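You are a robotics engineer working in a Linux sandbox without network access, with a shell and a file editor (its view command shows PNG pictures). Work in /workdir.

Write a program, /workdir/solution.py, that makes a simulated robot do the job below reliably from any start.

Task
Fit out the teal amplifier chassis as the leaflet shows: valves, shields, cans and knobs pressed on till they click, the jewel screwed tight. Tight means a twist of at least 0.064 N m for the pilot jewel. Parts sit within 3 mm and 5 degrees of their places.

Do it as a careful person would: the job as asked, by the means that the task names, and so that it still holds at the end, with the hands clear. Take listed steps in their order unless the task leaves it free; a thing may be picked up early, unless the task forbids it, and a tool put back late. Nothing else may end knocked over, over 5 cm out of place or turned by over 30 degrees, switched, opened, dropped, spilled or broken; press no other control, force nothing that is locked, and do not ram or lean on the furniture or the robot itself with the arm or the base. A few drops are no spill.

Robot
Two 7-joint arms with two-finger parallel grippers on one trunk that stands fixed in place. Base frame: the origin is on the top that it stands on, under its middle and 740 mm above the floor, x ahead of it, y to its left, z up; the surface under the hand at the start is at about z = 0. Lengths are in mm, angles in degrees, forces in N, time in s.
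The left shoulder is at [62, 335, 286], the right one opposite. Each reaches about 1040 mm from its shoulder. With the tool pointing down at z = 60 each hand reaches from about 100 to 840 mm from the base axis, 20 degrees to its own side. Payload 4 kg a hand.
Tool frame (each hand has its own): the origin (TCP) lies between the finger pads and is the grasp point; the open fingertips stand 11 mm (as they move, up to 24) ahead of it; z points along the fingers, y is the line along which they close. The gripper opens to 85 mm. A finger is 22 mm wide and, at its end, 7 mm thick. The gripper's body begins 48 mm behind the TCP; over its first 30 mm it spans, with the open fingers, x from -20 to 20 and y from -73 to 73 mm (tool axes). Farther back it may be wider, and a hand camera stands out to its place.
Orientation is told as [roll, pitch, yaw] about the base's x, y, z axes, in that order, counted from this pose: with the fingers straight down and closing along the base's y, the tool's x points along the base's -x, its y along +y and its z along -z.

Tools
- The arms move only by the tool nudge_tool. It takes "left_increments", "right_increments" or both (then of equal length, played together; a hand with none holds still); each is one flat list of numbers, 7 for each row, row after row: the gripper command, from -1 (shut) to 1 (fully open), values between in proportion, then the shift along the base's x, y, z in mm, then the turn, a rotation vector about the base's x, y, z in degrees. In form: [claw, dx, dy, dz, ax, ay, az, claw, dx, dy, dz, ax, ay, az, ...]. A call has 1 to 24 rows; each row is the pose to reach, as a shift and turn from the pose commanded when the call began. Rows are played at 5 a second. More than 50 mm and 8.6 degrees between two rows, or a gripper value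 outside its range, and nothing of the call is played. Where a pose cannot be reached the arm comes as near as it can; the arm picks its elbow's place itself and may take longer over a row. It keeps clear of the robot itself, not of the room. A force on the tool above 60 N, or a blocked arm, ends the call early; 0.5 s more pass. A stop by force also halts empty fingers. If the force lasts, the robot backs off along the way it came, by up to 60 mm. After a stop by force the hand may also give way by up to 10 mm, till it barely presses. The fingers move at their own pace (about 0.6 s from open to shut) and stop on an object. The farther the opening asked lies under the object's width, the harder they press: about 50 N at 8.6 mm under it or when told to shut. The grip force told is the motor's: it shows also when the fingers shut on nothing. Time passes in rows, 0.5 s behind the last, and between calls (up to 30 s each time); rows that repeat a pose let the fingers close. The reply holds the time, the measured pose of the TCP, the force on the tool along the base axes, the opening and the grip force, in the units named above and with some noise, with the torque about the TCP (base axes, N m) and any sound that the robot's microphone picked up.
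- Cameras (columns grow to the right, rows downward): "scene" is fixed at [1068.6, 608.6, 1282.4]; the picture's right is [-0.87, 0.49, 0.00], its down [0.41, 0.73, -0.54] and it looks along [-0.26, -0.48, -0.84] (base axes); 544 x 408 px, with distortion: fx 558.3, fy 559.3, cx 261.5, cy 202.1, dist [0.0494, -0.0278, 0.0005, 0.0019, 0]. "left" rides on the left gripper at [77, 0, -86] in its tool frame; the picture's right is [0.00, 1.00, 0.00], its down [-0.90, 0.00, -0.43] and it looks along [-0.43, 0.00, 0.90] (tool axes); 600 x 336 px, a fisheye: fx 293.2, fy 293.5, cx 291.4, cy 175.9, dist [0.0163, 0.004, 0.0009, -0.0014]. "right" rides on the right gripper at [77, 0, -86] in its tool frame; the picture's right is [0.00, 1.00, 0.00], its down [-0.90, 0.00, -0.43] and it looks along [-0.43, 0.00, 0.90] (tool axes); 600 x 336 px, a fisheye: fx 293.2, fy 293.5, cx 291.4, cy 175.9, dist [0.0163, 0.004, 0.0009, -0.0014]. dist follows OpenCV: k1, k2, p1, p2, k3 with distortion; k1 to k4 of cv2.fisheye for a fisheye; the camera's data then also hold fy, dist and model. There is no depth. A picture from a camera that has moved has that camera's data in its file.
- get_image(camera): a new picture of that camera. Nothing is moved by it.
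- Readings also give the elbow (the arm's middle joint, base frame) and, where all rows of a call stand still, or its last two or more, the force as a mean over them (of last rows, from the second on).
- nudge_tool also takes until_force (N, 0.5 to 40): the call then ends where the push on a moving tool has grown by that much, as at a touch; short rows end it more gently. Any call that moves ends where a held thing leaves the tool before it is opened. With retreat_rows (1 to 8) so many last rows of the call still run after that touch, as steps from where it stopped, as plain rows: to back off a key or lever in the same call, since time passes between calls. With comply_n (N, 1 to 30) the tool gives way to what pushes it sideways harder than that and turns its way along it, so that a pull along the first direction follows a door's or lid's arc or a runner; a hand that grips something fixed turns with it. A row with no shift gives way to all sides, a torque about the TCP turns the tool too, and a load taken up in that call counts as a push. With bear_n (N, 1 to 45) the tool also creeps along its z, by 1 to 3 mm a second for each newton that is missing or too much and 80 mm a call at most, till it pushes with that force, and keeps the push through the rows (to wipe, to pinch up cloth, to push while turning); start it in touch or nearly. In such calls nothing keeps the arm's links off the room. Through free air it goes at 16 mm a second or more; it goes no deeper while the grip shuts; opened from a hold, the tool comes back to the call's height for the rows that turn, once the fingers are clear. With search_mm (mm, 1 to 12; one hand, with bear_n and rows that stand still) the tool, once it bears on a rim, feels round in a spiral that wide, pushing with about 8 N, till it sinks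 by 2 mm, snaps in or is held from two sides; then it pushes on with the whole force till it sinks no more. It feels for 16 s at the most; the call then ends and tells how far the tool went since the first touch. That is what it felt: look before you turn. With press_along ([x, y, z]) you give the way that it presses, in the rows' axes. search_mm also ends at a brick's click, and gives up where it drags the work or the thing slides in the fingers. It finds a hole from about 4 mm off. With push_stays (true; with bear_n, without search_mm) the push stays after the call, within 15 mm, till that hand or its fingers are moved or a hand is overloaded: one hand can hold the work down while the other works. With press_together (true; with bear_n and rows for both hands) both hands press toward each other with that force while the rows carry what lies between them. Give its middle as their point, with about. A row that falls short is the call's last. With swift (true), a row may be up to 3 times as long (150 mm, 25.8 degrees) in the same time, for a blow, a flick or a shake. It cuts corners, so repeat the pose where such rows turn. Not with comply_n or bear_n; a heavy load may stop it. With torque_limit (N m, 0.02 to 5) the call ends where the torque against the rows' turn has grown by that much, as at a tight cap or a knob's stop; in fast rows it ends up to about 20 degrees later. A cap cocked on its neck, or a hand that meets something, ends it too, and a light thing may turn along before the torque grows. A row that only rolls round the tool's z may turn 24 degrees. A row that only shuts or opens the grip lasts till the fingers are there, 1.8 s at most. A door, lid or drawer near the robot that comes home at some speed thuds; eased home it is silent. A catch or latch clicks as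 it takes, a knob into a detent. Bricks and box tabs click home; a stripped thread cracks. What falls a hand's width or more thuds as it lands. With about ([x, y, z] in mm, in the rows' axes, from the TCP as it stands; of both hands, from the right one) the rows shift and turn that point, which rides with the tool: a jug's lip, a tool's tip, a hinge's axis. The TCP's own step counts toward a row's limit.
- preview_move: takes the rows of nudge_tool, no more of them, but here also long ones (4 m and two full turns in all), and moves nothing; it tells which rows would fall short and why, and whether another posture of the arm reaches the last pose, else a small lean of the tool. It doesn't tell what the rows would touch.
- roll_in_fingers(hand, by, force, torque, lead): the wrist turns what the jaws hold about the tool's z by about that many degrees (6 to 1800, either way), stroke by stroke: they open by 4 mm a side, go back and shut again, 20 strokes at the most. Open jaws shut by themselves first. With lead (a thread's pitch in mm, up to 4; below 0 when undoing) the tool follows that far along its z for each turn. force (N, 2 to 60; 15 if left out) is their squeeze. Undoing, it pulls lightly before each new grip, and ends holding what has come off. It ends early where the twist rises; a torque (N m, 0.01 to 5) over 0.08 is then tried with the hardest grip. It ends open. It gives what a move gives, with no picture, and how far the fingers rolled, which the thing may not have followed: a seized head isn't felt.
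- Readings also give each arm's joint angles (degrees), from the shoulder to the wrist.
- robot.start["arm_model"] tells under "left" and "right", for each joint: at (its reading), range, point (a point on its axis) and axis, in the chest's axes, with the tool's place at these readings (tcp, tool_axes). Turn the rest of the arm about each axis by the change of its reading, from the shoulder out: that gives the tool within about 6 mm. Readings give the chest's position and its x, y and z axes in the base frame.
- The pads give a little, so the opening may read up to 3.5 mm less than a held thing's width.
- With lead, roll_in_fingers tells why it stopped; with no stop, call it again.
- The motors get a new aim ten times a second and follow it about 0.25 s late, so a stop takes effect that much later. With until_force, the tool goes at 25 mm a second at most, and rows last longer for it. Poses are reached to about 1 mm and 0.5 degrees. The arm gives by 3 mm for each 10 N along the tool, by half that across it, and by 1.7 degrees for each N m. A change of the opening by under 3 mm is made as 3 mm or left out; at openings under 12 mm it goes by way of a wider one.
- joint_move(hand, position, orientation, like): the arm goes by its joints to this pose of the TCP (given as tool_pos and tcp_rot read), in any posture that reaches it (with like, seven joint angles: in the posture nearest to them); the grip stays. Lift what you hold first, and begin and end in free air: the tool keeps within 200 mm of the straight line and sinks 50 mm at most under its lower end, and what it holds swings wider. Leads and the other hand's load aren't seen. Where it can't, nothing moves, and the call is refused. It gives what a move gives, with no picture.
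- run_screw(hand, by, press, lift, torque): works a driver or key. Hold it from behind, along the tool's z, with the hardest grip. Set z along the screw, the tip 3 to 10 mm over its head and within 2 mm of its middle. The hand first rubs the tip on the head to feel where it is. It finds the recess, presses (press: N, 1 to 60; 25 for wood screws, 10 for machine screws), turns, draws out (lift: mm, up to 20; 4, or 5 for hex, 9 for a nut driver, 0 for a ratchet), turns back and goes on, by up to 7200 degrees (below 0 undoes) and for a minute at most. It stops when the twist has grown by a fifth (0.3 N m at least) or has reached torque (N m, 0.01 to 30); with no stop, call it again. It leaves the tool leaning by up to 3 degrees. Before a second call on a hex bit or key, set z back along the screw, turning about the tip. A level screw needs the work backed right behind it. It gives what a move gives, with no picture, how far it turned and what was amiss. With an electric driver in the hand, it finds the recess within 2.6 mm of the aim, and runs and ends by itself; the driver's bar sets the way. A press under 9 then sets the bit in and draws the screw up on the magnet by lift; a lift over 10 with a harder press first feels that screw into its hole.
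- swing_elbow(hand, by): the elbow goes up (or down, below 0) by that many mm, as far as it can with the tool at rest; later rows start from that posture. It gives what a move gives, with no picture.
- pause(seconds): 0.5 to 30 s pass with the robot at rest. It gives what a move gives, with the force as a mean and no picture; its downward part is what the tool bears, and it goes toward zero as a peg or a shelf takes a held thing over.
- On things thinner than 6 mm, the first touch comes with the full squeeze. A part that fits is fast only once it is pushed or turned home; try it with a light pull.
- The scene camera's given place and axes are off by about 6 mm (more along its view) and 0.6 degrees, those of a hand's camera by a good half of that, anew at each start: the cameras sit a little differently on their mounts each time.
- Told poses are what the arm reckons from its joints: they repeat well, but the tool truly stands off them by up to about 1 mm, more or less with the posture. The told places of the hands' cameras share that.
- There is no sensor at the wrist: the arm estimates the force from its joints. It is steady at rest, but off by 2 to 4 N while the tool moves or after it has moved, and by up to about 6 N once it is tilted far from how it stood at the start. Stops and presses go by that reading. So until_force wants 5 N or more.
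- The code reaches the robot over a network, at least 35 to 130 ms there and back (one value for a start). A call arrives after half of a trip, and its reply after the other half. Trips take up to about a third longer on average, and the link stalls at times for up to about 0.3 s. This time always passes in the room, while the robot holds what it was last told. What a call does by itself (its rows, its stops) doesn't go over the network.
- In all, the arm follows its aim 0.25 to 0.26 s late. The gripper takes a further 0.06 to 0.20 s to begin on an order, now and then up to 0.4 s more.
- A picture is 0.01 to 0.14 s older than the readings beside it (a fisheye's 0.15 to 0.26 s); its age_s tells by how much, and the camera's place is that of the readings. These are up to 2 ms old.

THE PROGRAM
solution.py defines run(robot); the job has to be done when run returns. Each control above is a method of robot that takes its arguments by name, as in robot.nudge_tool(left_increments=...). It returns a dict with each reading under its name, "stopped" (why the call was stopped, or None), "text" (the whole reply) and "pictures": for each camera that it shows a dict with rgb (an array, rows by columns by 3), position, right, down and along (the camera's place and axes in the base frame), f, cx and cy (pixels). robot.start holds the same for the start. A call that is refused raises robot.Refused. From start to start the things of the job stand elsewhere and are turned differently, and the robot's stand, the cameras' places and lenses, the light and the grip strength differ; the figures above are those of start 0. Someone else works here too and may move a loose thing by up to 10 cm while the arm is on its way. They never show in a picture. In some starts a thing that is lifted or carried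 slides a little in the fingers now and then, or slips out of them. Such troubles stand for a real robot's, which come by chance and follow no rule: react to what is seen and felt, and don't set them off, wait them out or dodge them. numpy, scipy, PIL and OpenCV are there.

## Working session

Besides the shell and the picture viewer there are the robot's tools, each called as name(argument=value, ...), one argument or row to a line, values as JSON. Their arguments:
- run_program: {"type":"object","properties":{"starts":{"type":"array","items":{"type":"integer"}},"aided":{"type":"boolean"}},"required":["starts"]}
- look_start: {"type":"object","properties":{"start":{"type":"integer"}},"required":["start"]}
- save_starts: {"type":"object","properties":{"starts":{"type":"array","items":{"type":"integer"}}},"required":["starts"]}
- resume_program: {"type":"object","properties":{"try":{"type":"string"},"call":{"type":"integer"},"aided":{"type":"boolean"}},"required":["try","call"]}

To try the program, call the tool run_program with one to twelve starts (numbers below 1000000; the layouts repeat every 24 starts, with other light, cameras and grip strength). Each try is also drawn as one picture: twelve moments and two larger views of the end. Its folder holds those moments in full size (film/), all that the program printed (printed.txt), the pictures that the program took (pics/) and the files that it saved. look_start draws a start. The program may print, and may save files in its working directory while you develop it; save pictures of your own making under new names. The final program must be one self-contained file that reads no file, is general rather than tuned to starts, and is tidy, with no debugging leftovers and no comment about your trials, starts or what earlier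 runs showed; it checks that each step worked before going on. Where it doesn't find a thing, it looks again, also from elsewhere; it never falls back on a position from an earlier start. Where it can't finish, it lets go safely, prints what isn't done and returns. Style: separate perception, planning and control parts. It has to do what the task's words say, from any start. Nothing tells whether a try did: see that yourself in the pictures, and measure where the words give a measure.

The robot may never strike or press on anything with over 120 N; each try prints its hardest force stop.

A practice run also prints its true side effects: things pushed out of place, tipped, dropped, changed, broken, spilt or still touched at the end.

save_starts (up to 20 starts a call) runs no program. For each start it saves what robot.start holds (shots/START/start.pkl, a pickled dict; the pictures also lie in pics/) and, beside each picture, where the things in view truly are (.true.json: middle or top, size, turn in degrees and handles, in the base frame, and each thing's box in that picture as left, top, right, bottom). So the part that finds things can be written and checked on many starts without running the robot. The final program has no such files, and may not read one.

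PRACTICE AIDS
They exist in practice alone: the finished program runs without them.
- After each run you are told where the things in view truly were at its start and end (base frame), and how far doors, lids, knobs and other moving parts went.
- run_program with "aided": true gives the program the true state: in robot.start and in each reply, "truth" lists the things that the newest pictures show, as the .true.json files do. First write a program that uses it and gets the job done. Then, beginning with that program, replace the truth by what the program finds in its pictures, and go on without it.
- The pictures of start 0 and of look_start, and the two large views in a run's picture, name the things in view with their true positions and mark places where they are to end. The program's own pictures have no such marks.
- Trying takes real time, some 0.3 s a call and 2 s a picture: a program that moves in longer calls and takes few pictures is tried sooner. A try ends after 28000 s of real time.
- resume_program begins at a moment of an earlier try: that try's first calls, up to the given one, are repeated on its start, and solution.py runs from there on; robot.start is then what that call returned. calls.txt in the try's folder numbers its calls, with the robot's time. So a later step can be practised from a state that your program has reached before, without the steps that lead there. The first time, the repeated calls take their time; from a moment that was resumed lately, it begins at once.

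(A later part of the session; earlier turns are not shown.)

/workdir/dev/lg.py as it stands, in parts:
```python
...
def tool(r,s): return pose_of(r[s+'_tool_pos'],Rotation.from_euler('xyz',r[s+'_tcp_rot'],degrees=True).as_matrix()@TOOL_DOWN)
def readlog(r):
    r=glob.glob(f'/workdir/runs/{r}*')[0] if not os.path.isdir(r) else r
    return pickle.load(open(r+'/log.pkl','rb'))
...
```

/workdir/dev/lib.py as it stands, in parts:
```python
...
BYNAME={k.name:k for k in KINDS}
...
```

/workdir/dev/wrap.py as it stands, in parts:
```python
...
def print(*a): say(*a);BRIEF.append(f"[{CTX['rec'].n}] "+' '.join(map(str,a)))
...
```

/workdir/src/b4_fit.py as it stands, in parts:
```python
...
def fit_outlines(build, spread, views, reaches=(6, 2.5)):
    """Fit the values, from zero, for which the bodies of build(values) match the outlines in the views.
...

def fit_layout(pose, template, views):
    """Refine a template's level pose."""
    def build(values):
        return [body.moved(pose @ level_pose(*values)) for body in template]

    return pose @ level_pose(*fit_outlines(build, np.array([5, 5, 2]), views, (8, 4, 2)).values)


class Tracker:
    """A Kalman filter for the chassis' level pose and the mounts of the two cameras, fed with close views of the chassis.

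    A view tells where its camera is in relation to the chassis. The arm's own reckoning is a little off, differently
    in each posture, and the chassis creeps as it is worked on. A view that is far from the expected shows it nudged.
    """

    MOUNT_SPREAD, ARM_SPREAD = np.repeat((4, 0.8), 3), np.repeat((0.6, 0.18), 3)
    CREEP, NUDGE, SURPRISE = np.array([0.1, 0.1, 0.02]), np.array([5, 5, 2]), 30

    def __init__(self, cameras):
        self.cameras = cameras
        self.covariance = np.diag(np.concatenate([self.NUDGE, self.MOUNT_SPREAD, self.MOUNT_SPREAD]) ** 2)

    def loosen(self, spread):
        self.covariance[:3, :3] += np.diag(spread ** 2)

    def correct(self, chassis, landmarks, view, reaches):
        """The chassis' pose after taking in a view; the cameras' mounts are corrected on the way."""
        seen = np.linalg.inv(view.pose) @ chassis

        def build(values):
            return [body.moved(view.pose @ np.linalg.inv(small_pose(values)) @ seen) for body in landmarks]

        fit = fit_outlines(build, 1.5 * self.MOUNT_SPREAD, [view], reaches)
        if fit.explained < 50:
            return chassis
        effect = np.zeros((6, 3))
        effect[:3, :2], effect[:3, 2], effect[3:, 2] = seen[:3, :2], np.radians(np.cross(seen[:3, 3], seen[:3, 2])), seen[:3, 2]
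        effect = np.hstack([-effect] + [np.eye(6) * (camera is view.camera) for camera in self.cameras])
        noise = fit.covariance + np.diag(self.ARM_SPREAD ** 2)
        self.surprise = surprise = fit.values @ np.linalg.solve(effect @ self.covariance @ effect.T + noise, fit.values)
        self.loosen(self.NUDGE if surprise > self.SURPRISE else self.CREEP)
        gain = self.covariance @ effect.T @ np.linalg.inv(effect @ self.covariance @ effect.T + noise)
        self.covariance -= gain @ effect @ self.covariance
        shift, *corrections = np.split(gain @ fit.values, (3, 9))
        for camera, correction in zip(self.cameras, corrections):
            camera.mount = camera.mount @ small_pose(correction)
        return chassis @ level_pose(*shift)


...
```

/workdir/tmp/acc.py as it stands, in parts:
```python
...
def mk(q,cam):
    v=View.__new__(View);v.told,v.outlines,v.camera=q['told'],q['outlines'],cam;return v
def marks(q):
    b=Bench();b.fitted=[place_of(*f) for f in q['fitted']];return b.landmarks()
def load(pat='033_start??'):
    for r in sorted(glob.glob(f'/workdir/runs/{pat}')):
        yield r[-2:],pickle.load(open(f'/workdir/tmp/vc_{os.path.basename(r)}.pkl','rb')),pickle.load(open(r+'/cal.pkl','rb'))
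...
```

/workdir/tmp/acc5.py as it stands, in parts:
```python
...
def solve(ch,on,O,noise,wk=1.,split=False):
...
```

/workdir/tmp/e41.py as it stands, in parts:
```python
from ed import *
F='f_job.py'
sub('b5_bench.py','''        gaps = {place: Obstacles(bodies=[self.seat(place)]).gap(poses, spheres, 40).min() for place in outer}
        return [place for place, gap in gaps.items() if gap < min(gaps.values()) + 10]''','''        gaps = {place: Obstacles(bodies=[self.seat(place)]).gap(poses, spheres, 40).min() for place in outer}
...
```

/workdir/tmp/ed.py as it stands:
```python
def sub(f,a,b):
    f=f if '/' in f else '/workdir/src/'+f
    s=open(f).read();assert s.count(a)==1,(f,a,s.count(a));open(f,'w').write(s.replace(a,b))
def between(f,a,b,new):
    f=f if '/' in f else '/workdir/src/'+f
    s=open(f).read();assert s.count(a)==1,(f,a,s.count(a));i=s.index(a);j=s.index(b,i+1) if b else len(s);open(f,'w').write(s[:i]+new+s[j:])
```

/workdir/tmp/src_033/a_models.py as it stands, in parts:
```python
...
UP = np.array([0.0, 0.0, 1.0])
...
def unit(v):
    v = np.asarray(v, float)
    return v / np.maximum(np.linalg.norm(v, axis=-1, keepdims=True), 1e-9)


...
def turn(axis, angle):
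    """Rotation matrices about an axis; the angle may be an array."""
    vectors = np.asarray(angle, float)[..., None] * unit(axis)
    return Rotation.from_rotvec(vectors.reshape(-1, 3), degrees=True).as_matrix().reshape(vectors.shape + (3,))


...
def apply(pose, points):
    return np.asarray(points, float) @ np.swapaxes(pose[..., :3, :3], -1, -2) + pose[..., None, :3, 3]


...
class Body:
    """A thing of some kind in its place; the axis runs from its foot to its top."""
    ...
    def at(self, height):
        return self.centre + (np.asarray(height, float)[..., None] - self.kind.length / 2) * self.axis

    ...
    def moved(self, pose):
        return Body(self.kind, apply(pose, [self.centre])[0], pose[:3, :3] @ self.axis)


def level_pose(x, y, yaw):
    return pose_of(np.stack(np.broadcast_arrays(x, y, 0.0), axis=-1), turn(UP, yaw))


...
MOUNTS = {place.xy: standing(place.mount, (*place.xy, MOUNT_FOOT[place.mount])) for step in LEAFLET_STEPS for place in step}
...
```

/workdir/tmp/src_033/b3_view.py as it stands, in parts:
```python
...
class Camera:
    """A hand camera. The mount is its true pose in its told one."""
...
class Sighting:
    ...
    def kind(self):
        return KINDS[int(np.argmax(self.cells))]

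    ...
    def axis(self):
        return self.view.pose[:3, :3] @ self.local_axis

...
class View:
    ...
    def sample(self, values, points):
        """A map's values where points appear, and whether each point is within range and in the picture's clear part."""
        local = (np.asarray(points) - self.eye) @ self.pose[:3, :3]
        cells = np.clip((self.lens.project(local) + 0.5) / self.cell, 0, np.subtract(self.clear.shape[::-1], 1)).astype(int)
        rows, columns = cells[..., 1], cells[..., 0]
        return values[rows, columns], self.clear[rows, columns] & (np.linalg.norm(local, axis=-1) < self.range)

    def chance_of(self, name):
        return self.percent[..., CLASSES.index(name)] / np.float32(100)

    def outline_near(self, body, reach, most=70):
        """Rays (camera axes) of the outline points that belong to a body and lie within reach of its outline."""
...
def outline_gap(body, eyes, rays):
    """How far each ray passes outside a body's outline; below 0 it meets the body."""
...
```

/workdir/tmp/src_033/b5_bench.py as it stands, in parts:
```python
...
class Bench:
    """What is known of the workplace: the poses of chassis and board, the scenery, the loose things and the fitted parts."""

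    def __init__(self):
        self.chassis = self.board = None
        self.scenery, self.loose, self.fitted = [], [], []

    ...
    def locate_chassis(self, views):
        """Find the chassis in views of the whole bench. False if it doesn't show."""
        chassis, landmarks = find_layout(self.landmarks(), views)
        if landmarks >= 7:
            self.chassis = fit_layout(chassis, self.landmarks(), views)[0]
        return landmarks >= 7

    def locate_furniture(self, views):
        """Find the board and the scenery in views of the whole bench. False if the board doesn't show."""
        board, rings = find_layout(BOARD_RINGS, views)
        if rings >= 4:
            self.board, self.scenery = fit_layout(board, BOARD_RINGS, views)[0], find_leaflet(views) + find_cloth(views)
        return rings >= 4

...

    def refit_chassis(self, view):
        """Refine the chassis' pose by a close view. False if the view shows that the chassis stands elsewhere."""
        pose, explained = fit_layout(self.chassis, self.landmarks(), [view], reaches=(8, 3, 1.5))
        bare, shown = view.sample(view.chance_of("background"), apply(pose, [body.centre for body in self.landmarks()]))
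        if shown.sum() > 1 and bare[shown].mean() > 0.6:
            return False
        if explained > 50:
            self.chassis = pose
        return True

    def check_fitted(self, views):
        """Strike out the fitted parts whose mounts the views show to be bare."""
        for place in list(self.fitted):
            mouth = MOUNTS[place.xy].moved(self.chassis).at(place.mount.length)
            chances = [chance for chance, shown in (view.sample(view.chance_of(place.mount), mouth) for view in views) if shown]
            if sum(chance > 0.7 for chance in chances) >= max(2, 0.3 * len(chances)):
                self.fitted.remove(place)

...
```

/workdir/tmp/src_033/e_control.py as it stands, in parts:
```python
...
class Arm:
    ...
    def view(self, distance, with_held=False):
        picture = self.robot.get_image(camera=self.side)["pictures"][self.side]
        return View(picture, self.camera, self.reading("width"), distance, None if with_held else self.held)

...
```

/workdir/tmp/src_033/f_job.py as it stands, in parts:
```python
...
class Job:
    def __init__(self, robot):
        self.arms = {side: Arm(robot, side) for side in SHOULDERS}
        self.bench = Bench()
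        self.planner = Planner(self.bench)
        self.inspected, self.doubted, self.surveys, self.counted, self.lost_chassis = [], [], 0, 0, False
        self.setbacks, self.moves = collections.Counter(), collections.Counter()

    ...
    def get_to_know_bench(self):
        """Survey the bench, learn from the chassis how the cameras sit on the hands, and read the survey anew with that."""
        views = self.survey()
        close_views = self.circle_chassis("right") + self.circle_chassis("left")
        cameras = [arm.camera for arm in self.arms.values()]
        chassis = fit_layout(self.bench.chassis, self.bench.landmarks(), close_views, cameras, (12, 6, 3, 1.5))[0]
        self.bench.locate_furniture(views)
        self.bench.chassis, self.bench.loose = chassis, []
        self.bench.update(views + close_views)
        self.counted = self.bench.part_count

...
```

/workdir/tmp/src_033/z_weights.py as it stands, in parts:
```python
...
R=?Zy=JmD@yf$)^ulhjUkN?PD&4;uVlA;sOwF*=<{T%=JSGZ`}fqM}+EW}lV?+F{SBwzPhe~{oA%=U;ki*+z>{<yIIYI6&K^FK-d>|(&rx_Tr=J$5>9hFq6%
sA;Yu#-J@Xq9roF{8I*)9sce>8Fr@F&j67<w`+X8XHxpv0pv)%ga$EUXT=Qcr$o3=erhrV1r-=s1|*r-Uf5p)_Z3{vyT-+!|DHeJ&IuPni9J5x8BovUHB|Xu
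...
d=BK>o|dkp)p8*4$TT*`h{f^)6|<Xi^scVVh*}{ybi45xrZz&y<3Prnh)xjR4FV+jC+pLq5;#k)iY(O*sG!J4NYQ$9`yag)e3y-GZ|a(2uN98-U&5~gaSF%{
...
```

```bash
cd /workdir/tmp && python3 - <<'E'
from ed import *
sub('b4_fit.py','''        self.surprise = surprise = fit.values @ np.linalg.solve(effect @ self.covariance @ effect.T + noise, fit.values)
        self.loosen(self.NUDGE if surprise > self.SURPRISE else self.CREEP)
''','''        self.loosen(self.CREEP)
''')
sub('b4_fit.py','''    CREEP, NUDGE, SURPRISE = np.array([0.1, 0.1, 0.02]), np.array([5, 5, 2]), 30
''','''    CREEP, NUDGE = 0.1, 5.0
''')
sub('b4_fit.py','''        self.covariance = np.diag(np.concatenate([self.NUDGE, self.MOUNT_SPREAD, self.MOUNT_SPREAD]) ** 2)

    def loosen(self, spread):
        self.covariance[:3, :3] += np.diag(spread ** 2)
''','''        self.covariance = np.diag(np.concatenate([np.zeros(3), self.MOUNT_SPREAD, self.MOUNT_SPREAD]) ** 2)

    def loosen(self, distance):
        """Allow for the chassis having moved by about some distance."""
        self.covariance[:3, :3] += np.diag([distance, distance, distance / 4]) ** 2
''')
sub('b4_fit.py',''' and the chassis creeps as it is worked on. A view that is far from the expected shows it nudged.''',''' and the chassis creeps as it is worked on.''')
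between('b4_fit.py','def fit_layout(','class Tracker','''def fit_layout(pose, template, views, reaches=(8, 4, 2)):
    """A template's level pose, refined, and the number of outline points that it explains."""
    def build(values):
        return [body.moved(pose @ level_pose(*values)) for body in template]

    fit = fit_outlines(build, np.array([5, 5, 2]), views, reaches)
    return pose @ level_pose(*fit.values), fit.explained


''')
sub('b5_bench.py','''    def __init__(self):
        self.chassis = self.board = None
''','''    def __init__(self, cameras):
        self.chassis, self.board, self.tracker = None, None, Tracker(cameras)
''')
sub('b5_bench.py','''            self.chassis = fit_layout(chassis, self.landmarks(), views)[0]
        return landmarks >= 7
''','''            self.compare_chassis(fit_layout(chassis, self.landmarks(), views)[0])
        return landmarks >= 7

    def compare_chassis(self, pose):
        """Take a rough pose of the chassis for true if it is far from the one that has been tracked."""
        middles = [body.centre for body in MOUNTS.values()]
        if self.chassis is None or np.median(np.linalg.norm(apply(pose, middles) - apply(self.chassis, middles), axis=1)) > 4.5:
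            self.chassis = pose
            self.tracker.loosen(Tracker.NUDGE)

    def track_chassis(self, view, reaches=(8, 3, 1.5)):
        self.chassis = self.tracker.correct(self.chassis, self.landmarks(), view, reaches)
''')
between('b5_bench.py','    def refit_chassis','    def check_fitted','''    def refit_chassis(self, view):
        """Refine the chassis' pose by a close view. False if the view shows that the chassis stands far from it."""
        pose, explained = fit_layout(self.chassis, self.landmarks(), [view], (12, 6, 2.5))
        landmarks = [body.moved(pose) for body in self.landmarks()]
        bare, shown = view.sample(view.chance_of("background"), [body.centre for body in landmarks])
        traced = sum(len(view.outline_near(body, 12)) for body in landmarks)
        if bare[shown].sum() > 0.3 * shown.sum() + 0.7 or explained < 0.4 * traced - 10:
            return False
        if explained > 100:
            self.compare_chassis(pose)
        self.track_chassis(view)
        return True

''')
sub('f_job.py','''        self.bench = Bench()
''','''        self.bench = Bench([arm.camera for arm in self.arms.values()])
''')
sub('f_job.py','''        cameras = [arm.camera for arm in self.arms.values()]
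        chassis = fit_layout(self.bench.chassis, self.bench.landmarks(), close_views, cameras, (12, 6, 3, 1.5))[0]
        self.bench.locate_furniture(views)
        self.bench.chassis, self.bench.loose = chassis, []
''','''        for view in close_views:
            self.bench.track_chassis(view, (14, 7, 3, 1.5))
        self.bench.locate_furniture(views)
        self.bench.loose = []
''')
E
sed -i 's/b=Bench();/b=Bench([]);/' acc.py ../dev/lg.py
cat > hv.py <<'E'
import sys;sys.path.insert(0,'/workdir/dev')
from lg import *
for r in sorted(glob.glob('/workdir/runs/0[23][237]_start??')):
    if not os.path.exists(r+'/log.pkl'): continue
    D=readlog(r);touched=False
    for e in D['log']:
        if e['stack'].endswith('pick'): touched=False
        if 'dab' in e['stack'] or 'press' in e['stack']: touched=True
        if 'pic' in e and 'check_held' in e['stack'] and e['held']:
            h=Body(BYNAME[e['held'][0]],*e['held'][1:3]);w=h.moved(e['tool']);T=[t for t in e['r']['truth'] if t['name']==h.kind.name and np.linalg.norm(t['centre']-w.centre)<30]
            if T and e['width']>h.kind.width-6:
                t=min(T,key=lambda t:np.linalg.norm(t['centre']-w.centre));d=t['centre']-w.centre
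                if np.linalg.norm(d)>3.3 or abs(t['tilt']-w.tilt)>4.5: print(r[-11:],e['n'],'T' if touched else '-',h.kind.name,'world',d.round(1),'tool',(e['tool'][:3,:3].T@d).round(1),'axis',h.axis.round(1),'tilt',round(w.tilt),t['tilt'],e['width'])
E
python3 hv.py | cut -c1-170
```

```text
027_start48 226 - rectifier valve world [-0.2 -3.   1.5] tool [2.8 0.2 1.8] axis [ 0.9  0.  -0.5] tilt 0 1 31.6
027_start48 441 - valve shield world [ 0.6 -3.2  0.8] tool [2.3 0.3 2.4] axis [ 0.9  0.  -0.5] tilt 0 0 26.8
027_start51 483 - valve shield world [-0.3 -1.2  4. ] tool [-4.  -0.3 -0.9] axis [-0.9 -0.  -0.5] tilt 0 1 26.8
027_start52 110 - power valve world [-0.1  1.3 -3.8] tool [-3.   0.1  2.6] axis [ 0.5 -0.  -0.9] tilt 0 1 35.2
027_start52 1083 - control knob world [ 1.1  1.  -0. ] tool [-0.2 -1.4 -0.2] axis [ 0.5 -0.   0.9] tilt 90 101 26.8
027_start55 241 - power valve world [ 0.4 -1.  -4.7] tool [-2.6 -0.1  4. ] axis [ 0.7 -0.  -0.7] tilt 0 1 35.2
027_start55 727 - small valve world [ 0.3  3.6 -2.5] tool [ 4.   0.2 -1.8] axis [-0.9  0.  -0.5] tilt 1 9 20.0
027_start55 730 - small valve world [-0.1  0.3 -0. ] tool [-0.1 -0.3  0. ] axis [-0.9  0.  -0.4] tilt 90 71 20.0
027_start58 491 - valve shield world [-0.1  2.1  3.2] tool [ 3.7 -0.6  0.1] axis [ 0.9 -0.  -0.5] tilt 0 0 26.9
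032_start59 786 - capacitor can world [-0.3  3.2 -3.3] tool [ 1.3 -0.5  4.4] axis [-0.9 -0.  -0.5] tilt 0 2 30.4
032_start61 306 - power valve world [2.4 0.5 3.4] tool [-2.8 -2.4 -2. ] axis [-0.7 -0.  -0.7] tilt 0 1 36.9
032_start61 683 - valve shield world [ 0.5  0.5 -1.1] tool [-0.6 -0.2  1.1] axis [ 0.9 -0.  -0.5] tilt 0 178 26.7
032_start61 687 - valve shield world [-0.5 -0.4  0.3] tool [ 0.7  0.3 -0.1] axis [ 0.3  0.  -0.9] tilt 0 140 26.7
032_start61 693 T valve shield world [0.3 0.8 0.2] tool [-0.3 -0.3 -0.8] axis [ 0.9  0.  -0.5] tilt 0 177 26.7
032_start61 731 - valve shield world [-0.2 -0.   0.9] tool [-0.7  0.1 -0.6] axis [-0.9 -0.  -0.5] tilt 0 180 25.7
032_start61 800 - valve shield world [ 0.5  0.2 -0.4] tool [ 0.1 -0.5  0.4] axis [-1.   0.   0.2] tilt 90 130 25.7
032_start62 216 - rectifier valve world [ 0.9 -0.  -2.7] tool [0.9 0.1 2.7] axis [-1. -0. -0.] tilt 90 98 31.5
032_start63 200 - power valve world [ -0.5   0.5 -16.8] tool [ 9.  -0.3 14.2] axis [-0.5  0.  -0.9] tilt 0 1 35.3
032_start64 168 - rectifier valve world [ -1.6   0.2 -17.7] tool [-6.   0.6 16.7] axis [ 0.3  0.  -1. ] tilt 0 1 30.4
032_start64 260 - power valve world [-0.1 -3.5  0.5] tool [-2.2 -0.1  2.8] axis [-0.9 -0.  -0.5] tilt 0 1 35.1
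032_start64 293 - small valve world [ 0.2 -1.2  3.1] tool [ 3.3 -0.2 -0.5] axis [ 0.9 -0.  -0.5] tilt 0 0 20.0
032_start64 437 - valve shield world [-0.2 -3.1  2.2] tool [-3.7 -0.2  0.7] axis [-0.7 -0.  -0.7] tilt 0 1 26.8
032_start64 979 - control knob world [ 0.2  0.3 -1. ] tool [-0.   0.2  1. ] axis [-0.3 -0.  -1. ] tilt 0 5 22.9
032_start64 981 - control knob world [ 0.2  0.2 -1.7] tool [0.2 0.1 1.7] axis [-0.3 -0.  -1. ] tilt 0 5 22.9
032_start65 257 - small valve world [-0.2 -1.4 -3.4] tool [-3.7 -0.2  0.5] axis [ 0.9 -0.  -0.5] tilt 0 0 20.0
032_start68 118 - rectifier valve world [-0.4  0.9 -1.4] tool [0.6 0.1 1.6] axis [ 1.  -0.   0.3] tilt 90 98 31.9
032_start69 115 - rectifier valve world [ 0.  -0.6 -0.8] tool [ 0.5 -0.3  0.9] axis [-0.9  0.  -0.5] tilt 0 6 31.9
032_start69 117 - rectifier valve world [0.1 0.3 0.4] tool [-0.2  0.2 -0.5] axis [-0.8  0.  -0.6] tilt 0 11 31.9
032_start69 534 - valve shield world [0.5 0.7 1. ] tool [-1.1 -0.7 -0.3] axis [-0.7 -0.  -0.7] tilt 0 179 26.8
032_start69 536 - valve shield world [ 0.5  0.3 -0.3] tool [-0.1 -0.6  0.4] axis [-0.1  0.  -1. ] tilt 0 140 26.8
032_start69 539 T valve shield world [-0.3  0.   0.4] tool [-0.   0.1 -0.4] axis [ 0.6  0.  -0.8] tilt 0 99 26.8
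032_start71 730 T capacitor can world [-0.4 -1.3 -0.5] tool [ 1.   0.4 -0.9] axis [-0.9  0.  -0.5] tilt 0 7 30.4
033_start74 260 - power valve world [-0.6  0.4 -4.9] tool [0.6 0.4 4.9] axis [ 1.  0. -0.] tilt 90 95 35.1
033_start75 622 - valve shield world [ 1.7 -0.8  0.4] tool [ 1.7  0.8 -0.4] axis [-1.  0.  0.] tilt 90 85 27.0
033_start75 1001 - control knob world [0.9 0.6 0.1] tool [ 1.   0.2 -0.4] axis [-0.3 -0.  -1. ] tilt 0 6 22.4
033_start75 1003 - control knob world [0.7 0.1 0.3] tool [ 0.5  0.4 -0.5] axis [-0.3 -0.  -1. ] tilt 0 5 22.4
033_start75 1069 T control knob world [-1.2 -0.1  1.7] tool [ 1.6  0.2 -1.3] axis [ 0.3  0.  -1. ] tilt 0 7 22.8
033_start76 111 - power valve world [ 0.2 -3.1 -2. ] tool [-1.7  0.2  3.3] axis [-0.5  0.  -0.9] tilt 0 3 35.6
033_start76 113 - power valve world [ 0.4 -3.5 -2.1] tool [-2.   0.4  3.6] axis [-0.5  0.  -0.9] tilt 0 3 35.6
033_start76 175 T power valve world [ 0.3 -4.2 -2.7] tool [-2.3  0.3  4.5] axis [-0.5  0.  -0.9] tilt 0 2 35.6
033_start76 177 T power valve world [ 0.5 -3.4 -2.1] tool [-1.9  0.5  3.5] axis [-0.5  0.  -0.9] tilt 0 2 35.6
033_start76 238 T power valve world [ 0.3 -3.5 -2.7] tool [-1.7  0.3  4. ] axis [-0.5  0.  -0.9] tilt 0 1 35.6
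033_start76 240 T power valve world [ 0.1 -4.1 -2.7] tool [-2.2  0.1  4.4] axis [-0.5  0.  -0.9] tilt 0 2 35.6
033_start76 887 T capacitor can world [0.4 1.7 6.4] tool [-5.8  0.1 -3.3] axis [-0.7 -0.  -0.7] tilt 0 2 31.3
033_start76 1097 - control knob world [-0.5 -1.1  0.5] tool [-0.5 -0.2 -1.2] axis [ 0.7  0.  -0.7] tilt 0 9 22.7
033_start76 1157 - control knob world [ 1.3 -3.9  2.7] tool [ 4.3 -1.3  2.1] axis [ 0.9  0.  -0.5] tilt 0 79 26.3
033_start77 224 - power valve world [ 1.9  1.9 -2.1] tool [0.7 1.3 3.1] axis [-0.9  0.  -0.5] tilt 0 1 35.2
033_start77 616 T valve shield world [ 1.1  1.8 -0. ] tool [-0.9 -1.9 -0.5] axis [-0.9  0.  -0.5] tilt 90 96 26.8
033_start78 636 T capacitor can world [-1.3  4.1  0.9] tool [ 2.9 -0.2  3.3] axis [ 0.9 -0.  -0.5] tilt 0 16 31.5
033_start78 638 T capacitor can world [-1.4  3.9  1.1] tool [ 3.  -0.4  3.1] axis [ 0.9 -0.  -0.5] tilt 0 16 31.5
033_start78 654 T capacitor can world [0.6 4.9 1. ] tool [3.2 0.6 3.8] axis [ 0.9 -0.  -0.5] tilt 0 17 31.5
033_start80 611 - valve shield world [-2.2  1.6 -2.1] tool [-0.8  1.7  2.9] axis [-0.5  0.  -0.9] tilt 0 1 26.8
033_start80 717 - capacitor can world [-0.3 -2.2 -1.4] tool [ 2.2  0.9 -1.1] axis [-0.9 -0.  -0.5] tilt 0 8 30.4
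033_start80 719 - capacitor can world [ 0.3 -2.  -1. ] tool [ 1.9  0.2 -1.2] axis [-0.9 -0.  -0.5] tilt 0 8 30.4
033_start80 1027 - control knob world [-2.2 -0.1  1. ] tool [ 0.5  1.8 -1.4] axis [-0.5 -0.  -0.9] tilt 0 8 22.4
033_start81 703 T valve shield world [13.5 -5.8 -7.6] tool [ 5.1  2.1 15.6] axis [ 0.7  0.  -0.7] tilt 0 17 26.1
033_start81 984 - power valve world [-0.1 -1.4 -3.2] tool [-0.4 -0.2  3.5] axis [ 0.5 -0.  -0.9] tilt 0 1 35.6
033_start81 1399 - control knob world [2.  3.1 0.2] tool [-2.8 -0.2  2.5] axis [-0.7 -0.  -0.7] tilt 0 1 22.4
033_start81 1401 - control knob world [2.8 3.1 0.9] tool [-3.5 -0.9  2.2] axis [-0.7 -0.  -0.7] tilt 0 1 22.4
033_start82 111 - power valve world [ 0.7 -1.9 -2.7] tool [ 1.6 -1.3  2.7] axis [-0.9 -0.  -0.5] tilt 0 2 37.1
033_start82 113 - power valve world [ 0.7 -1.6 -3. ] tool [ 1.9 -1.   2.8] axis [-0.9 -0.  -0.5] tilt 0 2 37.1
033_start82 534 - valve shield world [-1.4 -3.2  0.1] tool [-3.1  1.2 -0.9] axis [ 0.3  0.  -1. ] tilt 0 0 25.5
033_start82 755 - capacitor can world [ 1.3  0.  -6.4] tool [1.  0.9 6.4] axis [-0.  0. -1.] tilt 0 1 30.3
033_start82 757 - capacitor can world [ 1.9  0.3 -7.2] tool [1.6 1.1 7.2] axis [-0.  0. -1.] tilt 0 1 30.3
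033_start82 850 T control knob world [ 0.3 -0.3  1.1] tool [-0.6  0.2 -1. ] axis [-0.3 -0.  -1. ] tilt 0 8 22.8
033_start82 917 - control knob world [ 0.1 -1.8  2.3] tool [-0.4 -0.  -2.8] axis [-0.7  0.  -0.7] tilt 0 5 22.8
033_start82 919 - control knob world [ 1.1 -2.  -0.2] tool [ 1.7  0.1 -1.4] axis [-0.7 -0.  -0.7] tilt 0 5 22.8
033_start82 940 - control knob world [ 2.3 -1.1 -3.1] tool [2.3 1.1 3. ] axis [-0.  0. -1.] tilt 0 5 22.8
033_start82 996 - control knob world [ 0.1  0.1 -0.7] tool [-0.7 -0.1  0.2] axis [ 0.9 -0.  -0.5] tilt 0 5 23.1
033_start83 771 - capacitor can world [-0.3  2.9 -1.5] tool [-0.1  0.3  3.2] axis [-0.9  0.  -0.5] tilt 0 8 30.7
033_start83 773 - capacitor can world [ 0.3  2.8 -1.5] tool [-0.1 -0.3  3.2] axis [-0.9  0.  -0.5] tilt 0 8 30.7
```

```bash
cd /workdir/tmp && export OMP_NUM_THREADS=1 OPENBLAS_NUM_THREADS=1 && python3 cache.py '027_start??' && python3 cache.py '032_start??' && cat > hset.py <<'E'
import sys;sys.path.insert(0,'/workdir/tmp')
from acc import *
S=[]
for f in sorted(glob.glob('/workdir/tmp/vc_*.pkl')):
    Q=pickle.load(open(f,'rb'));cams={s:Camera() for s in('left','right')};C=[q for q in Q if 'circle' in q['stack']];ch=C[0]['chassis'];T=Tracker(list(cams.values()));T.loosen(5)
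    for q in C: ch=T.correct(ch,marks(q),mk(q,cams[q['side']]),(14,7,3,1.5))
    for q in Q:
        if 'check_held' not in q['stack'] or not q['held']: continue
        h=Body(BYNAME[q['held'][0]],*q['held'][1:3]);w=h.moved(q['tool']);t=[t for t in q['truth'] if t['name']==h.kind.name and np.linalg.norm(t['centre']-w.centre)<30]
        if t and q['width']>h.kind.width-6:
            t=min(t,key=lambda t:np.linalg.norm(t['centre']-w.centre))
            if abs(t['tilt']-w.tilt)<25: S.append(dict(id=f[-15:-4]+'@'+str(q['n']),told=q['told'],outlines={True:q['outlines'][True]},mount=cams[q['side']].mount,tool=q['tool'],held=q['held'],t=t,stack=q['stack']))
pickle.dump(S,open('/workdir/tmp/hset.pkl','wb'));print(len(S))
E
time python3 hset.py
```

```text
1250
real	1m3.857s
user	1m3.082s
sys	0m0.109s
```

```bash
cd /workdir/tmp && cat > ht.py <<'E'
import sys;sys.path.insert(0,'/workdir/tmp')
from acc import *
S=pickle.load(open('/workdir/tmp/hset.pkl','rb'))
def moved_by(h,slide,drop,swing,down):
    pivot=h.centre-h.axis*(h.axis@(h.centre-[0,0,8]));R=turn([0,1,0],swing)
    return Body(h.kind,pivot+R@(h.centre-pivot)+slide*h.axis+drop*down,R@h.axis)
def v2(expected,view,tool,spread=(1.,.7,1.5,.3),pen=12,reach=(3,1.5)):
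    down=unit(-tool[2,:3]*[1,0,1])
    trials=[(0,0,0)]+[(0,0,s) for s in range(-28,29,4) if s]+[(0,d,0) for d in range(2,25,2)]+[(d,0,0) for d in range(2,15,2)]
    B=[moved_by(expected,*t,down) for t in trials]
    sc=np.array([len(view.outline_near(b.moved(tool),1.5,1000))-(abs(t[0])+abs(t[1])+abs(t[2])/2)/3 for b,t in zip(B,trials)])
    out=[]
    for k in {0,int(sc.argmax())}:
        def build(x): b=moved_by(B[k],x[0],0,x[2],down);return [Body(b.kind,b.centre+x[1]*np.cross([0,1,0],b.axis)+[0,x[3],0],b.axis).moved(tool)]
        f=fit_outlines(build,np.array(spread),[view],reach);w=build(f.values)[0];ex=len(view.outline_near(w,.8,1000));h=w.moved(np.linalg.inv(tool))
        out.append((ex-pen*(k>0),Body(h.kind,h.centre*[1,0,1],h.axis,evidence=ex)))
    h=max(out,key=lambda o:o[0])[1];return h if h.evidence>8 else None
def errs(h,q):
    w=h.moved(q['tool']);d=q['tool'][:3,:3].T@(w.centre-q['t']['centre']);return np.hypot(d[0],d[2]),abs(w.tilt-q['t']['tilt'])
def ev(name,f,pert=None,thr=3,step=1,show=False):
    E=[]
    for q in S[::step]:
        h=Body(BYNAME[q['held'][0]],*q['held'][1:3]);down=unit(-q['tool'][2,:3]*[1,0,1])
        if pert: h=moved_by(h,*pert,down)
        s=f(h,mk(q,Camera(q['mount'])),q['tool']);ends=[0,h.kind.length];mv=s is not None and np.linalg.norm(s.at(ends)-h.at(ends),axis=1).max()>thr
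        E.append((*errs(s if mv else h,q),mv,s is None))
        if show and (E[-1][0]>3.5 or E[-1][1]>6): print('   ',q['id'],h.kind.name,h.axis.round(1),np.round(errs(h,q),1),'->',np.round(E[-1],1),s and s.evidence)
    E=np.array(E);print(f'{name:22}',len(E),'rms',np.sqrt((E[:,:2]**2).mean(0)).round(2).tolist(),'med',np.median(E[:,:2],0).round(2).tolist(),'bad',((E[:,0]>3)|(E[:,1]>5)).sum(),'very',((E[:,0]>5)|(E[:,1]>10)).sum(),'moved',int(E[:,2].sum()),'none',int(E[:,3].sum()),flush=True)
if __name__=='__main__':
    ev('none',lambda h,v,t:None);ev('v1',find_held);ev('v1 always',find_held,thr=0);ev('v2',v2);ev('v2 always',v2,thr=0)
    for p in((0,0,14),(0,0,-14),(0,-8,0),(-8,0,0)):
        ev(f'v1 {p}',find_held,p,step=6);ev(f'v2 {p}',v2,p,step=6)
E
time OMP_NUM_THREADS=1 OPENBLAS_NUM_THREADS=1 python3 ht.py
```

```text
none                   1250 rms [1.69, 1.77] med [1.07, 0.61] bad 57 very 13 moved 0 none 1250
v1                     1250 rms [1.69, 1.77] med [1.07, 0.63] bad 57 very 13 moved 10 none 21
v1 always              1250 rms [1.68, 1.72] med [1.06, 0.58] bad 52 very 17 moved 1227 none 21
v2                     1250 rms [1.88, 3.08] med [1.09, 0.65] bad 105 very 42 moved 92 none 16
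v2 always              1250 rms [1.84, 3.08] med [1.06, 0.62] bad 95 very 44 moved 1233 none 16
v1 (0, 0, 14)          209 rms [2.98, 13.24] med [1.92, 13.49] bad 208 very 204 moved 10 none 42
v2 (0, 0, 14)          209 rms [3.06, 10.05] med [1.65, 11.1] bad 131 very 110 moved 112 none 4
v1 (0, 0, -14)         209 rms [2.91, 13.27] med [2.03, 13.5] bad 208 very 204 moved 9 none 41
v2 (0, 0, -14)         209 rms [2.72, 10.31] med [1.61, 8.95] bad 128 very 102 moved 125 none 6
v1 (0, -8, 0)          209 rms [8.07, 1.34] med [8.01, 0.4] bad 202 very 198 moved 20 none 77
v2 (0, -8, 0)          209 rms [4.39, 2.44] med [1.81, 0.55] bad 65 very 53 moved 169 none 7
v1 (-8, 0, 0)          209 rms [7.77, 1.33] med [8.04, 0.39] bad 200 very 187 moved 23 none 66
v2 (-8, 0, 0)          209 rms [4.09, 5.09] med [1.69, 0.66] bad 60 very 47 moved 178 none 6
real	2m30.823s
user	2m29.721s
sys	0m0.095s
```

```bash
cd /workdir/tmp && cat > ht2.py <<'E'
from ht import *
def shift_of(held,view,tool,reach=14):
    body=held.moved(tool);local=body.moved(np.linalg.inv(view.pose));rays=view.outline_near(body,reach,400)
    mid=unit(local.centre);lat=(rays-mid)[:,0]*np.linalg.norm(local.centre)
    rays=rays[abs(lat)<.75*held.kind.radius]
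    gaps=outline_gap(local,np.zeros(3),rays) if len(rays) else np.zeros(0);up=rays[:,1]<mid[1]
    return [(np.median(g),len(g)) if len(g)>=5 else (0,0) for g in(gaps[up],gaps[~up])]
if __name__=='__main__':
  for pert in(None,(0,0,14),(0,0,-14),(0,-8,0),(-8,0,0)):
    E=[];K=collections.defaultdict(list)
    for q in S[::3 if pert else 1]:
        h=Body(BYNAME[q['held'][0]],*q['held'][1:3]);down=unit(-q['tool'][2,:3]*[1,0,1])
        if pert: h=moved_by(h,*pert,down)
        (a,na),(b,nb)=shift_of(h,mk(q,Camera(q['mount'])),q['tool']);E.append((*errs(h,q),a,na,b,nb));K[h.kind.name].append(E[-1])
        if not pert and max(abs(a),abs(b))>3: print(q['id'],h.kind.name,h.axis.round(1),np.round(E[-1],1))
    E=np.array(E);m=np.maximum(abs(E[:,2]),abs(E[:,4]));print(pert,len(E),'blind',(E[:,3]+E[:,5]==0).sum(),[(t,int((m>t).sum())) for t in(2,2.5,3,4)],'top only',[(t,int((abs(E[:,2])>t).sum())) for t in(2,2.5,3,4)])
    if not pert:
        for k,v in K.items():
            v=np.array(v);print(k,len(v),'top',np.percentile(v[v[:,3]>0,2],[3,25,50,75,97]),'n',(v[:,3]>0).sum(),'bottom',np.percentile(v[v[:,5]>0,4],[3,25,50,75,97]) if (v[:,5]>0).any() else '',(v[:,5]>0).sum())
E
time OMP_NUM_THREADS=1 OPENBLAS_NUM_THREADS=1 python3 ht2.py | cut -c1-170 > ht2.txt; grep -c "@" ht2.txt; grep -v "@" ht2.txt; grep "@" ht2.txt | head -60
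```

```text
204
None 1250 blind 1 [(2, 392), (2.5, 275), (3, 204), (4, 124)] top only [(2, 217), (2.5, 133), (3, 92), (4, 55)]
power valve 180 top [-3.2 -1.5 -0.5  0.6  2.7] n 180 bottom [-8.5 -1.6 -0.8  0.6  2.7] 113
rectifier valve 95 top [-3.4 -1.  -0.1  0.4  2.3] n 95 bottom [-6.1 -1.8 -0.9 -0.   1.7] 87
small valve 252 top [-2.  -0.7  0.1  1.   6. ] n 250 bottom [-2.6 -0.8  0.   1.   2.9] 252
valve shield 298 top [-1.8 -0.4  0.4  1.4  5.3] n 278 bottom [-4.5 -0.9 -0.1  1.4  4.6] 272
capacitor can 160 top [-2.9 -1.  -0.2  0.6  4.2] n 155 bottom [-6.7 -1.3 -0.5  0.5  2.3] 157
control knob 263 top [-2.4 -1.  -0.2  0.9  3.4] n 263 bottom [-2.  -0.7  0.1  0.9  5.4] 263
pilot jewel 2 top [0.3 0.4 0.5 0.6 0.8] n 2 bottom [-0. -0. -0. -0. -0.] 2
(0, 0, 14) 417 blind 1 [(2, 308), (2.5, 277), (3, 246), (4, 162)] top only [(2, 216), (2.5, 189), (3, 156), (4, 90)]
(0, 0, -14) 417 blind 1 [(2, 327), (2.5, 285), (3, 250), (4, 172)] top only [(2, 246), (2.5, 211), (3, 179), (4, 118)]
(0, -8, 0) 417 blind 1 [(2, 387), (2.5, 374), (3, 355), (4, 299)] top only [(2, 330), (2.5, 299), (3, 275), (4, 203)]
(-8, 0, 0) 417 blind 1 [(2, 393), (2.5, 383), (3, 362), (4, 314)] top only [(2, 344), (2.5, 321), (3, 281), (4, 208)]
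027_start48@145 power valve [-0.9 -0.  -0.5] [ 0.9  3.  -3.  56.  -0.8 41. ]
027_start48@295 small valve [-1.  0. -0.] [ 0.1  0.6  0.5 22.   4.5 55. ]
027_start48@462 valve shield [ 0.3  0.  -1. ] [ 1.   0.   5.3 49.  -0.9 29. ]
027_start48@464 valve shield [ 0.3  0.  -1. ] [ 0.9  0.   3.9 40.  -1.3 28. ]
027_start48@855 control knob [-0.3 -0.  -1. ] [ 1.1  0.2  7.9 35.   5.3 17. ]
027_start48@890 control knob [-0.9 -0.  -0.5] [ 0.7  1.7  8.4 50.  -0.7 18. ]
027_start49@251 small valve [ 0.9  0.  -0.5] [ 1.1  2.9  5.4 24.  -2.6 20. ]
027_start49@415 valve shield [ 0.9 -0.  -0.5] [ 1.   0.1  3.8 26.   1.7 43. ]
027_start49@762 control knob [-0.  0. -1.] [ 1.   0.8 -1.6 25.   4.7 37. ]
027_start49@842 control knob [ 0.  0. -1.] [ 0.7  0.1 -1.7 21.   6.2 46. ]
027_start50@140 power valve [-0.7 -0.  -0.7] [ 1.6  0.9 -2.  52.  -4.3 26. ]
027_start50@394 valve shield [ 0.9 -0.  -0.5] [ 0.9  0.1  2.3 22.   4.  50. ]
027_start50@1123 control knob [-1. -0.  0.] [ 0.6  1.3 -4.2 16.  -1.8 17. ]
027_start51@377 small valve [-0.9  0.  -0.5] [ 1.1  0.2  5.  21.   0.3 16. ]
027_start51@483 valve shield [-0.9 -0.  -0.5] [ 4.1  0.9 -3.6 11.   2.5 23. ]
027_start51@885 valve shield [ 0.7  0.  -0.7] [ 2.1  0.8 -0.6 27.   3.8 32. ]
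027_start51@887 valve shield [ 0.7  0.  -0.7] [ 2.   0.2 -0.1 26.   3.6 29. ]
027_start51@1162 control knob [-0.3 -0.  -1. ] [ 1.3  0.1  1.5 31.   3.8 59. ]
027_start51@1239 control knob [ 0.3  0.  -1. ] [ 0.5  0.2 -1.  20.   3.1 21. ]
027_start51@1272 control knob [-0.3 -0.  -1. ] [ 0.5  0.1 -4.1 28.  -0.8 22. ]
027_start52@269 small valve [-0.5 -0.  -0.9] [ 1.3  0.7  1.  26.   3.2 41. ]
027_start52@528 valve shield [ 0.9  0.  -0.5] [ 1.8  0.9  0.5 25.   5.3 48. ]
027_start52@737 valve shield [-0.9 -0.  -0.5] [ 1.8  0.8  3.5 12.  -0.7 24. ]
027_start52@912 capacitor can [-0.7  0.  -0.7] [ 1.5  0.7  5.8 23.   0.7 26. ]
027_start53@260 small valve [ 0.9 -0.  -0.5] [ 1.2  0.3 12.8 19.   0.3 21. ]
027_start53@262 small valve [ 0.9 -0.  -0.5] [ 0.6  0.3 -0.5 24.   3.1 23. ]
027_start53@448 valve shield [ 0.9 -0.  -0.5] [ 1.1  0.1  0.2 10.   4.5 57. ]
027_start53@450 valve shield [ 0.9 -0.  -0.5] [ 1.   0.2  0.8  6.   3.9 47. ]
027_start55@107 rectifier valve [-0.7 -0.  -0.7] [ 2.1  1.9  2.4 42.  -3.3 36. ]
027_start55@241 power valve [ 0.7 -0.  -0.7] [ 4.8  0.9  1.4 39.  -3.5 40. ]
027_start55@727 small valve [-0.9  0.  -0.5] [ 4.4  8.5  1.4 33.  -3.1 17. ]
027_start56@260 small valve [-1.  0.  0.] [ 1.   0.3  3.4 23.  -1.4 22. ]
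027_start57@105 power valve [-0.7  0.  -0.7] [  0.4   0.9  -1.2  59.  -10.5  27. ]
027_start57@107 power valve [-0.7  0.  -0.7] [  0.5   0.9   0.3  47.  -11.   19. ]
027_start57@207 rectifier valve [-0.7  0.  -0.7] [ 1.8  2.8  1.2 44.  -3.4 39. ]
027_start57@237 rectifier valve [-0.3  0.  -1. ] [ 1.5  0.7 -0.9 40.  -9.7 31. ]
027_start57@509 valve shield [-0.5 -0.  -0.9] [ 1.5  0.8  1.  19.  -3.2 35. ]
027_start58@142 power valve [-0.9 -0.  -0.5] [ 1.8  0.6  2.  38.  -3.9 21. ]
027_start58@236 small valve [-0.9 -0.  -0.5] [ 2.4  1.8  1.2 22.  -3.1 27. ]
027_start58@238 small valve [-0.9 -0.  -0.5] [ 1.7  0.9  3.7 32.  -3.2 23. ]
027_start58@369 small valve [-0.9 -0.  -0.5] [ 2.   0.4  1.3 16.  -3.4 26. ]
027_start58@371 small valve [-0.9 -0.  -0.5] [ 2.2  0.2  5.5 20.  -3.9 24. ]
027_start58@491 valve shield [ 0.9 -0.  -0.5] [ 3.7  0.3  2.1 30.   3.5 59. ]
027_start58@493 valve shield [ 0.9 -0.  -0.5] [ 1.   0.3 12.9 22.   5.8 41. ]
027_start58@613 capacitor can [-0.9 -0.  -0.5] [ 2.6  0.8  3.1 38.  -3.8 31. ]
027_start58@711 capacitor can [-0. -0. -1.] [ 2.3  0.1  1.7 38.  -4.8 49. ]
027_start58@713 capacitor can [-0. -0. -1.] [ 1.5  0.1  1.3 38.  -4.9 40. ]
027_start58@811 control knob [-0.3  0.  -1. ] [ 0.5  0.3  5.3 48.   0.4 23. ]
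027_start58@813 control knob [-0.3  0.  -1. ] [ 0.9  0.2 -1.4 22.   4.4 50. ]
027_start58@922 control knob [-0.7  0.  -0.7] [ 1.1  3.8 -0.9 24.   4.6 30. ]
027_start60@628 valve shield [ 0.9 -0.  -0.5] [ 0.1  0.2  0.1 24.   4.  51. ]
027_start60@630 valve shield [ 0.9 -0.  -0.5] [ 0.3  0.4  0.1 24.   4.2 42. ]
027_start60@790 valve shield [-0.9 -0.  -0.5] [ 1.6  0.8  5.1 13.  -1.5 28. ]
027_start60@844 valve shield [-0.9 -0.  -0.5] [ 0.7  0.9  6.1  6.  -1.3 27. ]
027_start60@1298 control knob [-0.5  0.  -0.9] [ 0.3  0.1  0.1 31.   3.5 20. ]
032_start59@406 valve shield [ 0.9  0.  -0.5] [ 1.1  0.1  0.6 27.   4.1 61. ]
032_start59@408 valve shield [ 0.9  0.  -0.5] [ 1.5  0.3  0.5 26.   3.3 50. ]
032_start59@724 valve shield [-0.5 -0.  -0.9] [ 1.3  0.1  4.4 19.  -6.4 19. ]
032_start59@726 valve shield [-0.5 -0.  -0.9] [ 1.3  0.2 -0.9 28.  -5.   9. ]
032_start59@786 capacitor can [-0.9 -0.  -0.5] [ 4.6  2.   1.6 29.  -5.2 30. ]
real	0m1.866s
user	0m1.709s
sys	0m0.083s
```

```bash
cd /workdir/tmp && cat > ht3.py <<'E'
from ht import *
DR=np.arange(-2,27,2)
def support(h,view,tool,w=1.8):
    b=h.moved(tool);return np.array([len(view.outline_near(Body(b.kind,b.centre-UP*d,b.axis),w,1000)) for d in DR])
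if __name__=='__main__':
  T={}
  for drop in(0,6,10,16):
    A=[]
    for q in S[::3 if drop else 1]:
        h=Body(BYNAME[q['held'][0]],*q['held'][1:3]);down=unit(-q['tool'][2,:3]*[1,0,1]);real=h.moved(q['tool']).centre[2]-q['t']['centre'][2]
        if real>3 and not drop: print(q['id'],round(real,1),support(h,mk(q,Camera(q['mount'])),q['tool']));continue
        A.append(support(moved_by(h,0,-drop,0,down),mk(q,Camera(q['mount'])),q['tool']))
    T[drop]=np.array(A)
  for a,b in((1,10),(1.3,15),(1.5,20),(2,20),(1,30),(1.5,30)):
    o=[]
    for drop,A in T.items():
        hit=A[:,3:].max(1)>a*A[:,:3].max(1)+b;est=DR[3:][A[:,3:].argmax(1)];o+=[f"| {drop}: {hit.mean():.3f}",f"good {(hit&(abs(est-drop)<=3)).mean():.2f}"]
    print(a,b,*o)
E
time OMP_NUM_THREADS=1 OPENBLAS_NUM_THREADS=1 python3 ht3.py | cut -c1-170
```

```text
027_start52@110 3.8 [64 71 71 72 47 34 29 25 25 27 28 29 32 35 39]
027_start55@241 4.7 [71 71 39 13  5  0  0  0  0  0  0  0  0  1  1]
032_start59@786 3.3 [14 17 36 55 51 13  9  9  8  8  8  6  1  1  3]
032_start63@200 16.8 [ 32  34  41  45  48  54  63  83 108 140 116  64  60  60  60]
032_start64@168 17.7 [37 37 42 47 47 41 40 36 68 71 70 57 33 22 19]
032_start65@257 3.4 [33 41 48 58 45 19 12  5  4  2  2  2  2  2  2]
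033_start74@260 4.9 [ 51  60  75 109 113  93  78  74  65  64  50  40  28  22  18]
033_start81@703 7.6 [22 13  8  4  2  0  0  0  0  0  0  0  0  0  0]
033_start81@984 3.2 [36 46 68 68 68 68 63 41 35 35 33 31 30 28 27]
033_start82@113 3.0 [28 36 62 65 48 42 37 28 18 13 13 13 14 18 15]
033_start82@755 6.4 [ 0  0  1  5 20 66 71 70 22 12  7  8  7  6  5]
033_start82@757 7.2 [ 0  0  4  9 18 64 64 35 19 10  7  6  5  5  5]
033_start82@940 3.1 [ 0  1 38 40 40 23 13  5  2  2  1  1  1  1  1]
1 10 | 0: 0.028 good 0.00 | 6: 0.748 good 0.69 | 10: 0.918 good 0.80 | 16: 0.981 good 0.80
1.3 15 | 0: 0.011 good 0.00 | 6: 0.520 good 0.47 | 10: 0.813 good 0.74 | 16: 0.935 good 0.79
1.5 20 | 0: 0.002 good 0.00 | 6: 0.365 good 0.32 | 10: 0.710 good 0.65 | 16: 0.868 good 0.74
2 20 | 0: 0.000 good 0.00 | 6: 0.223 good 0.19 | 10: 0.561 good 0.51 | 16: 0.799 good 0.69
1 30 | 0: 0.006 good 0.00 | 6: 0.410 good 0.37 | 10: 0.686 good 0.62 | 16: 0.825 good 0.71
1.5 30 | 0: 0.000 good 0.00 | 6: 0.218 good 0.19 | 10: 0.544 good 0.50 | 16: 0.751 good 0.66
real	0m6.883s
user	0m6.772s
sys	0m0.054s
```

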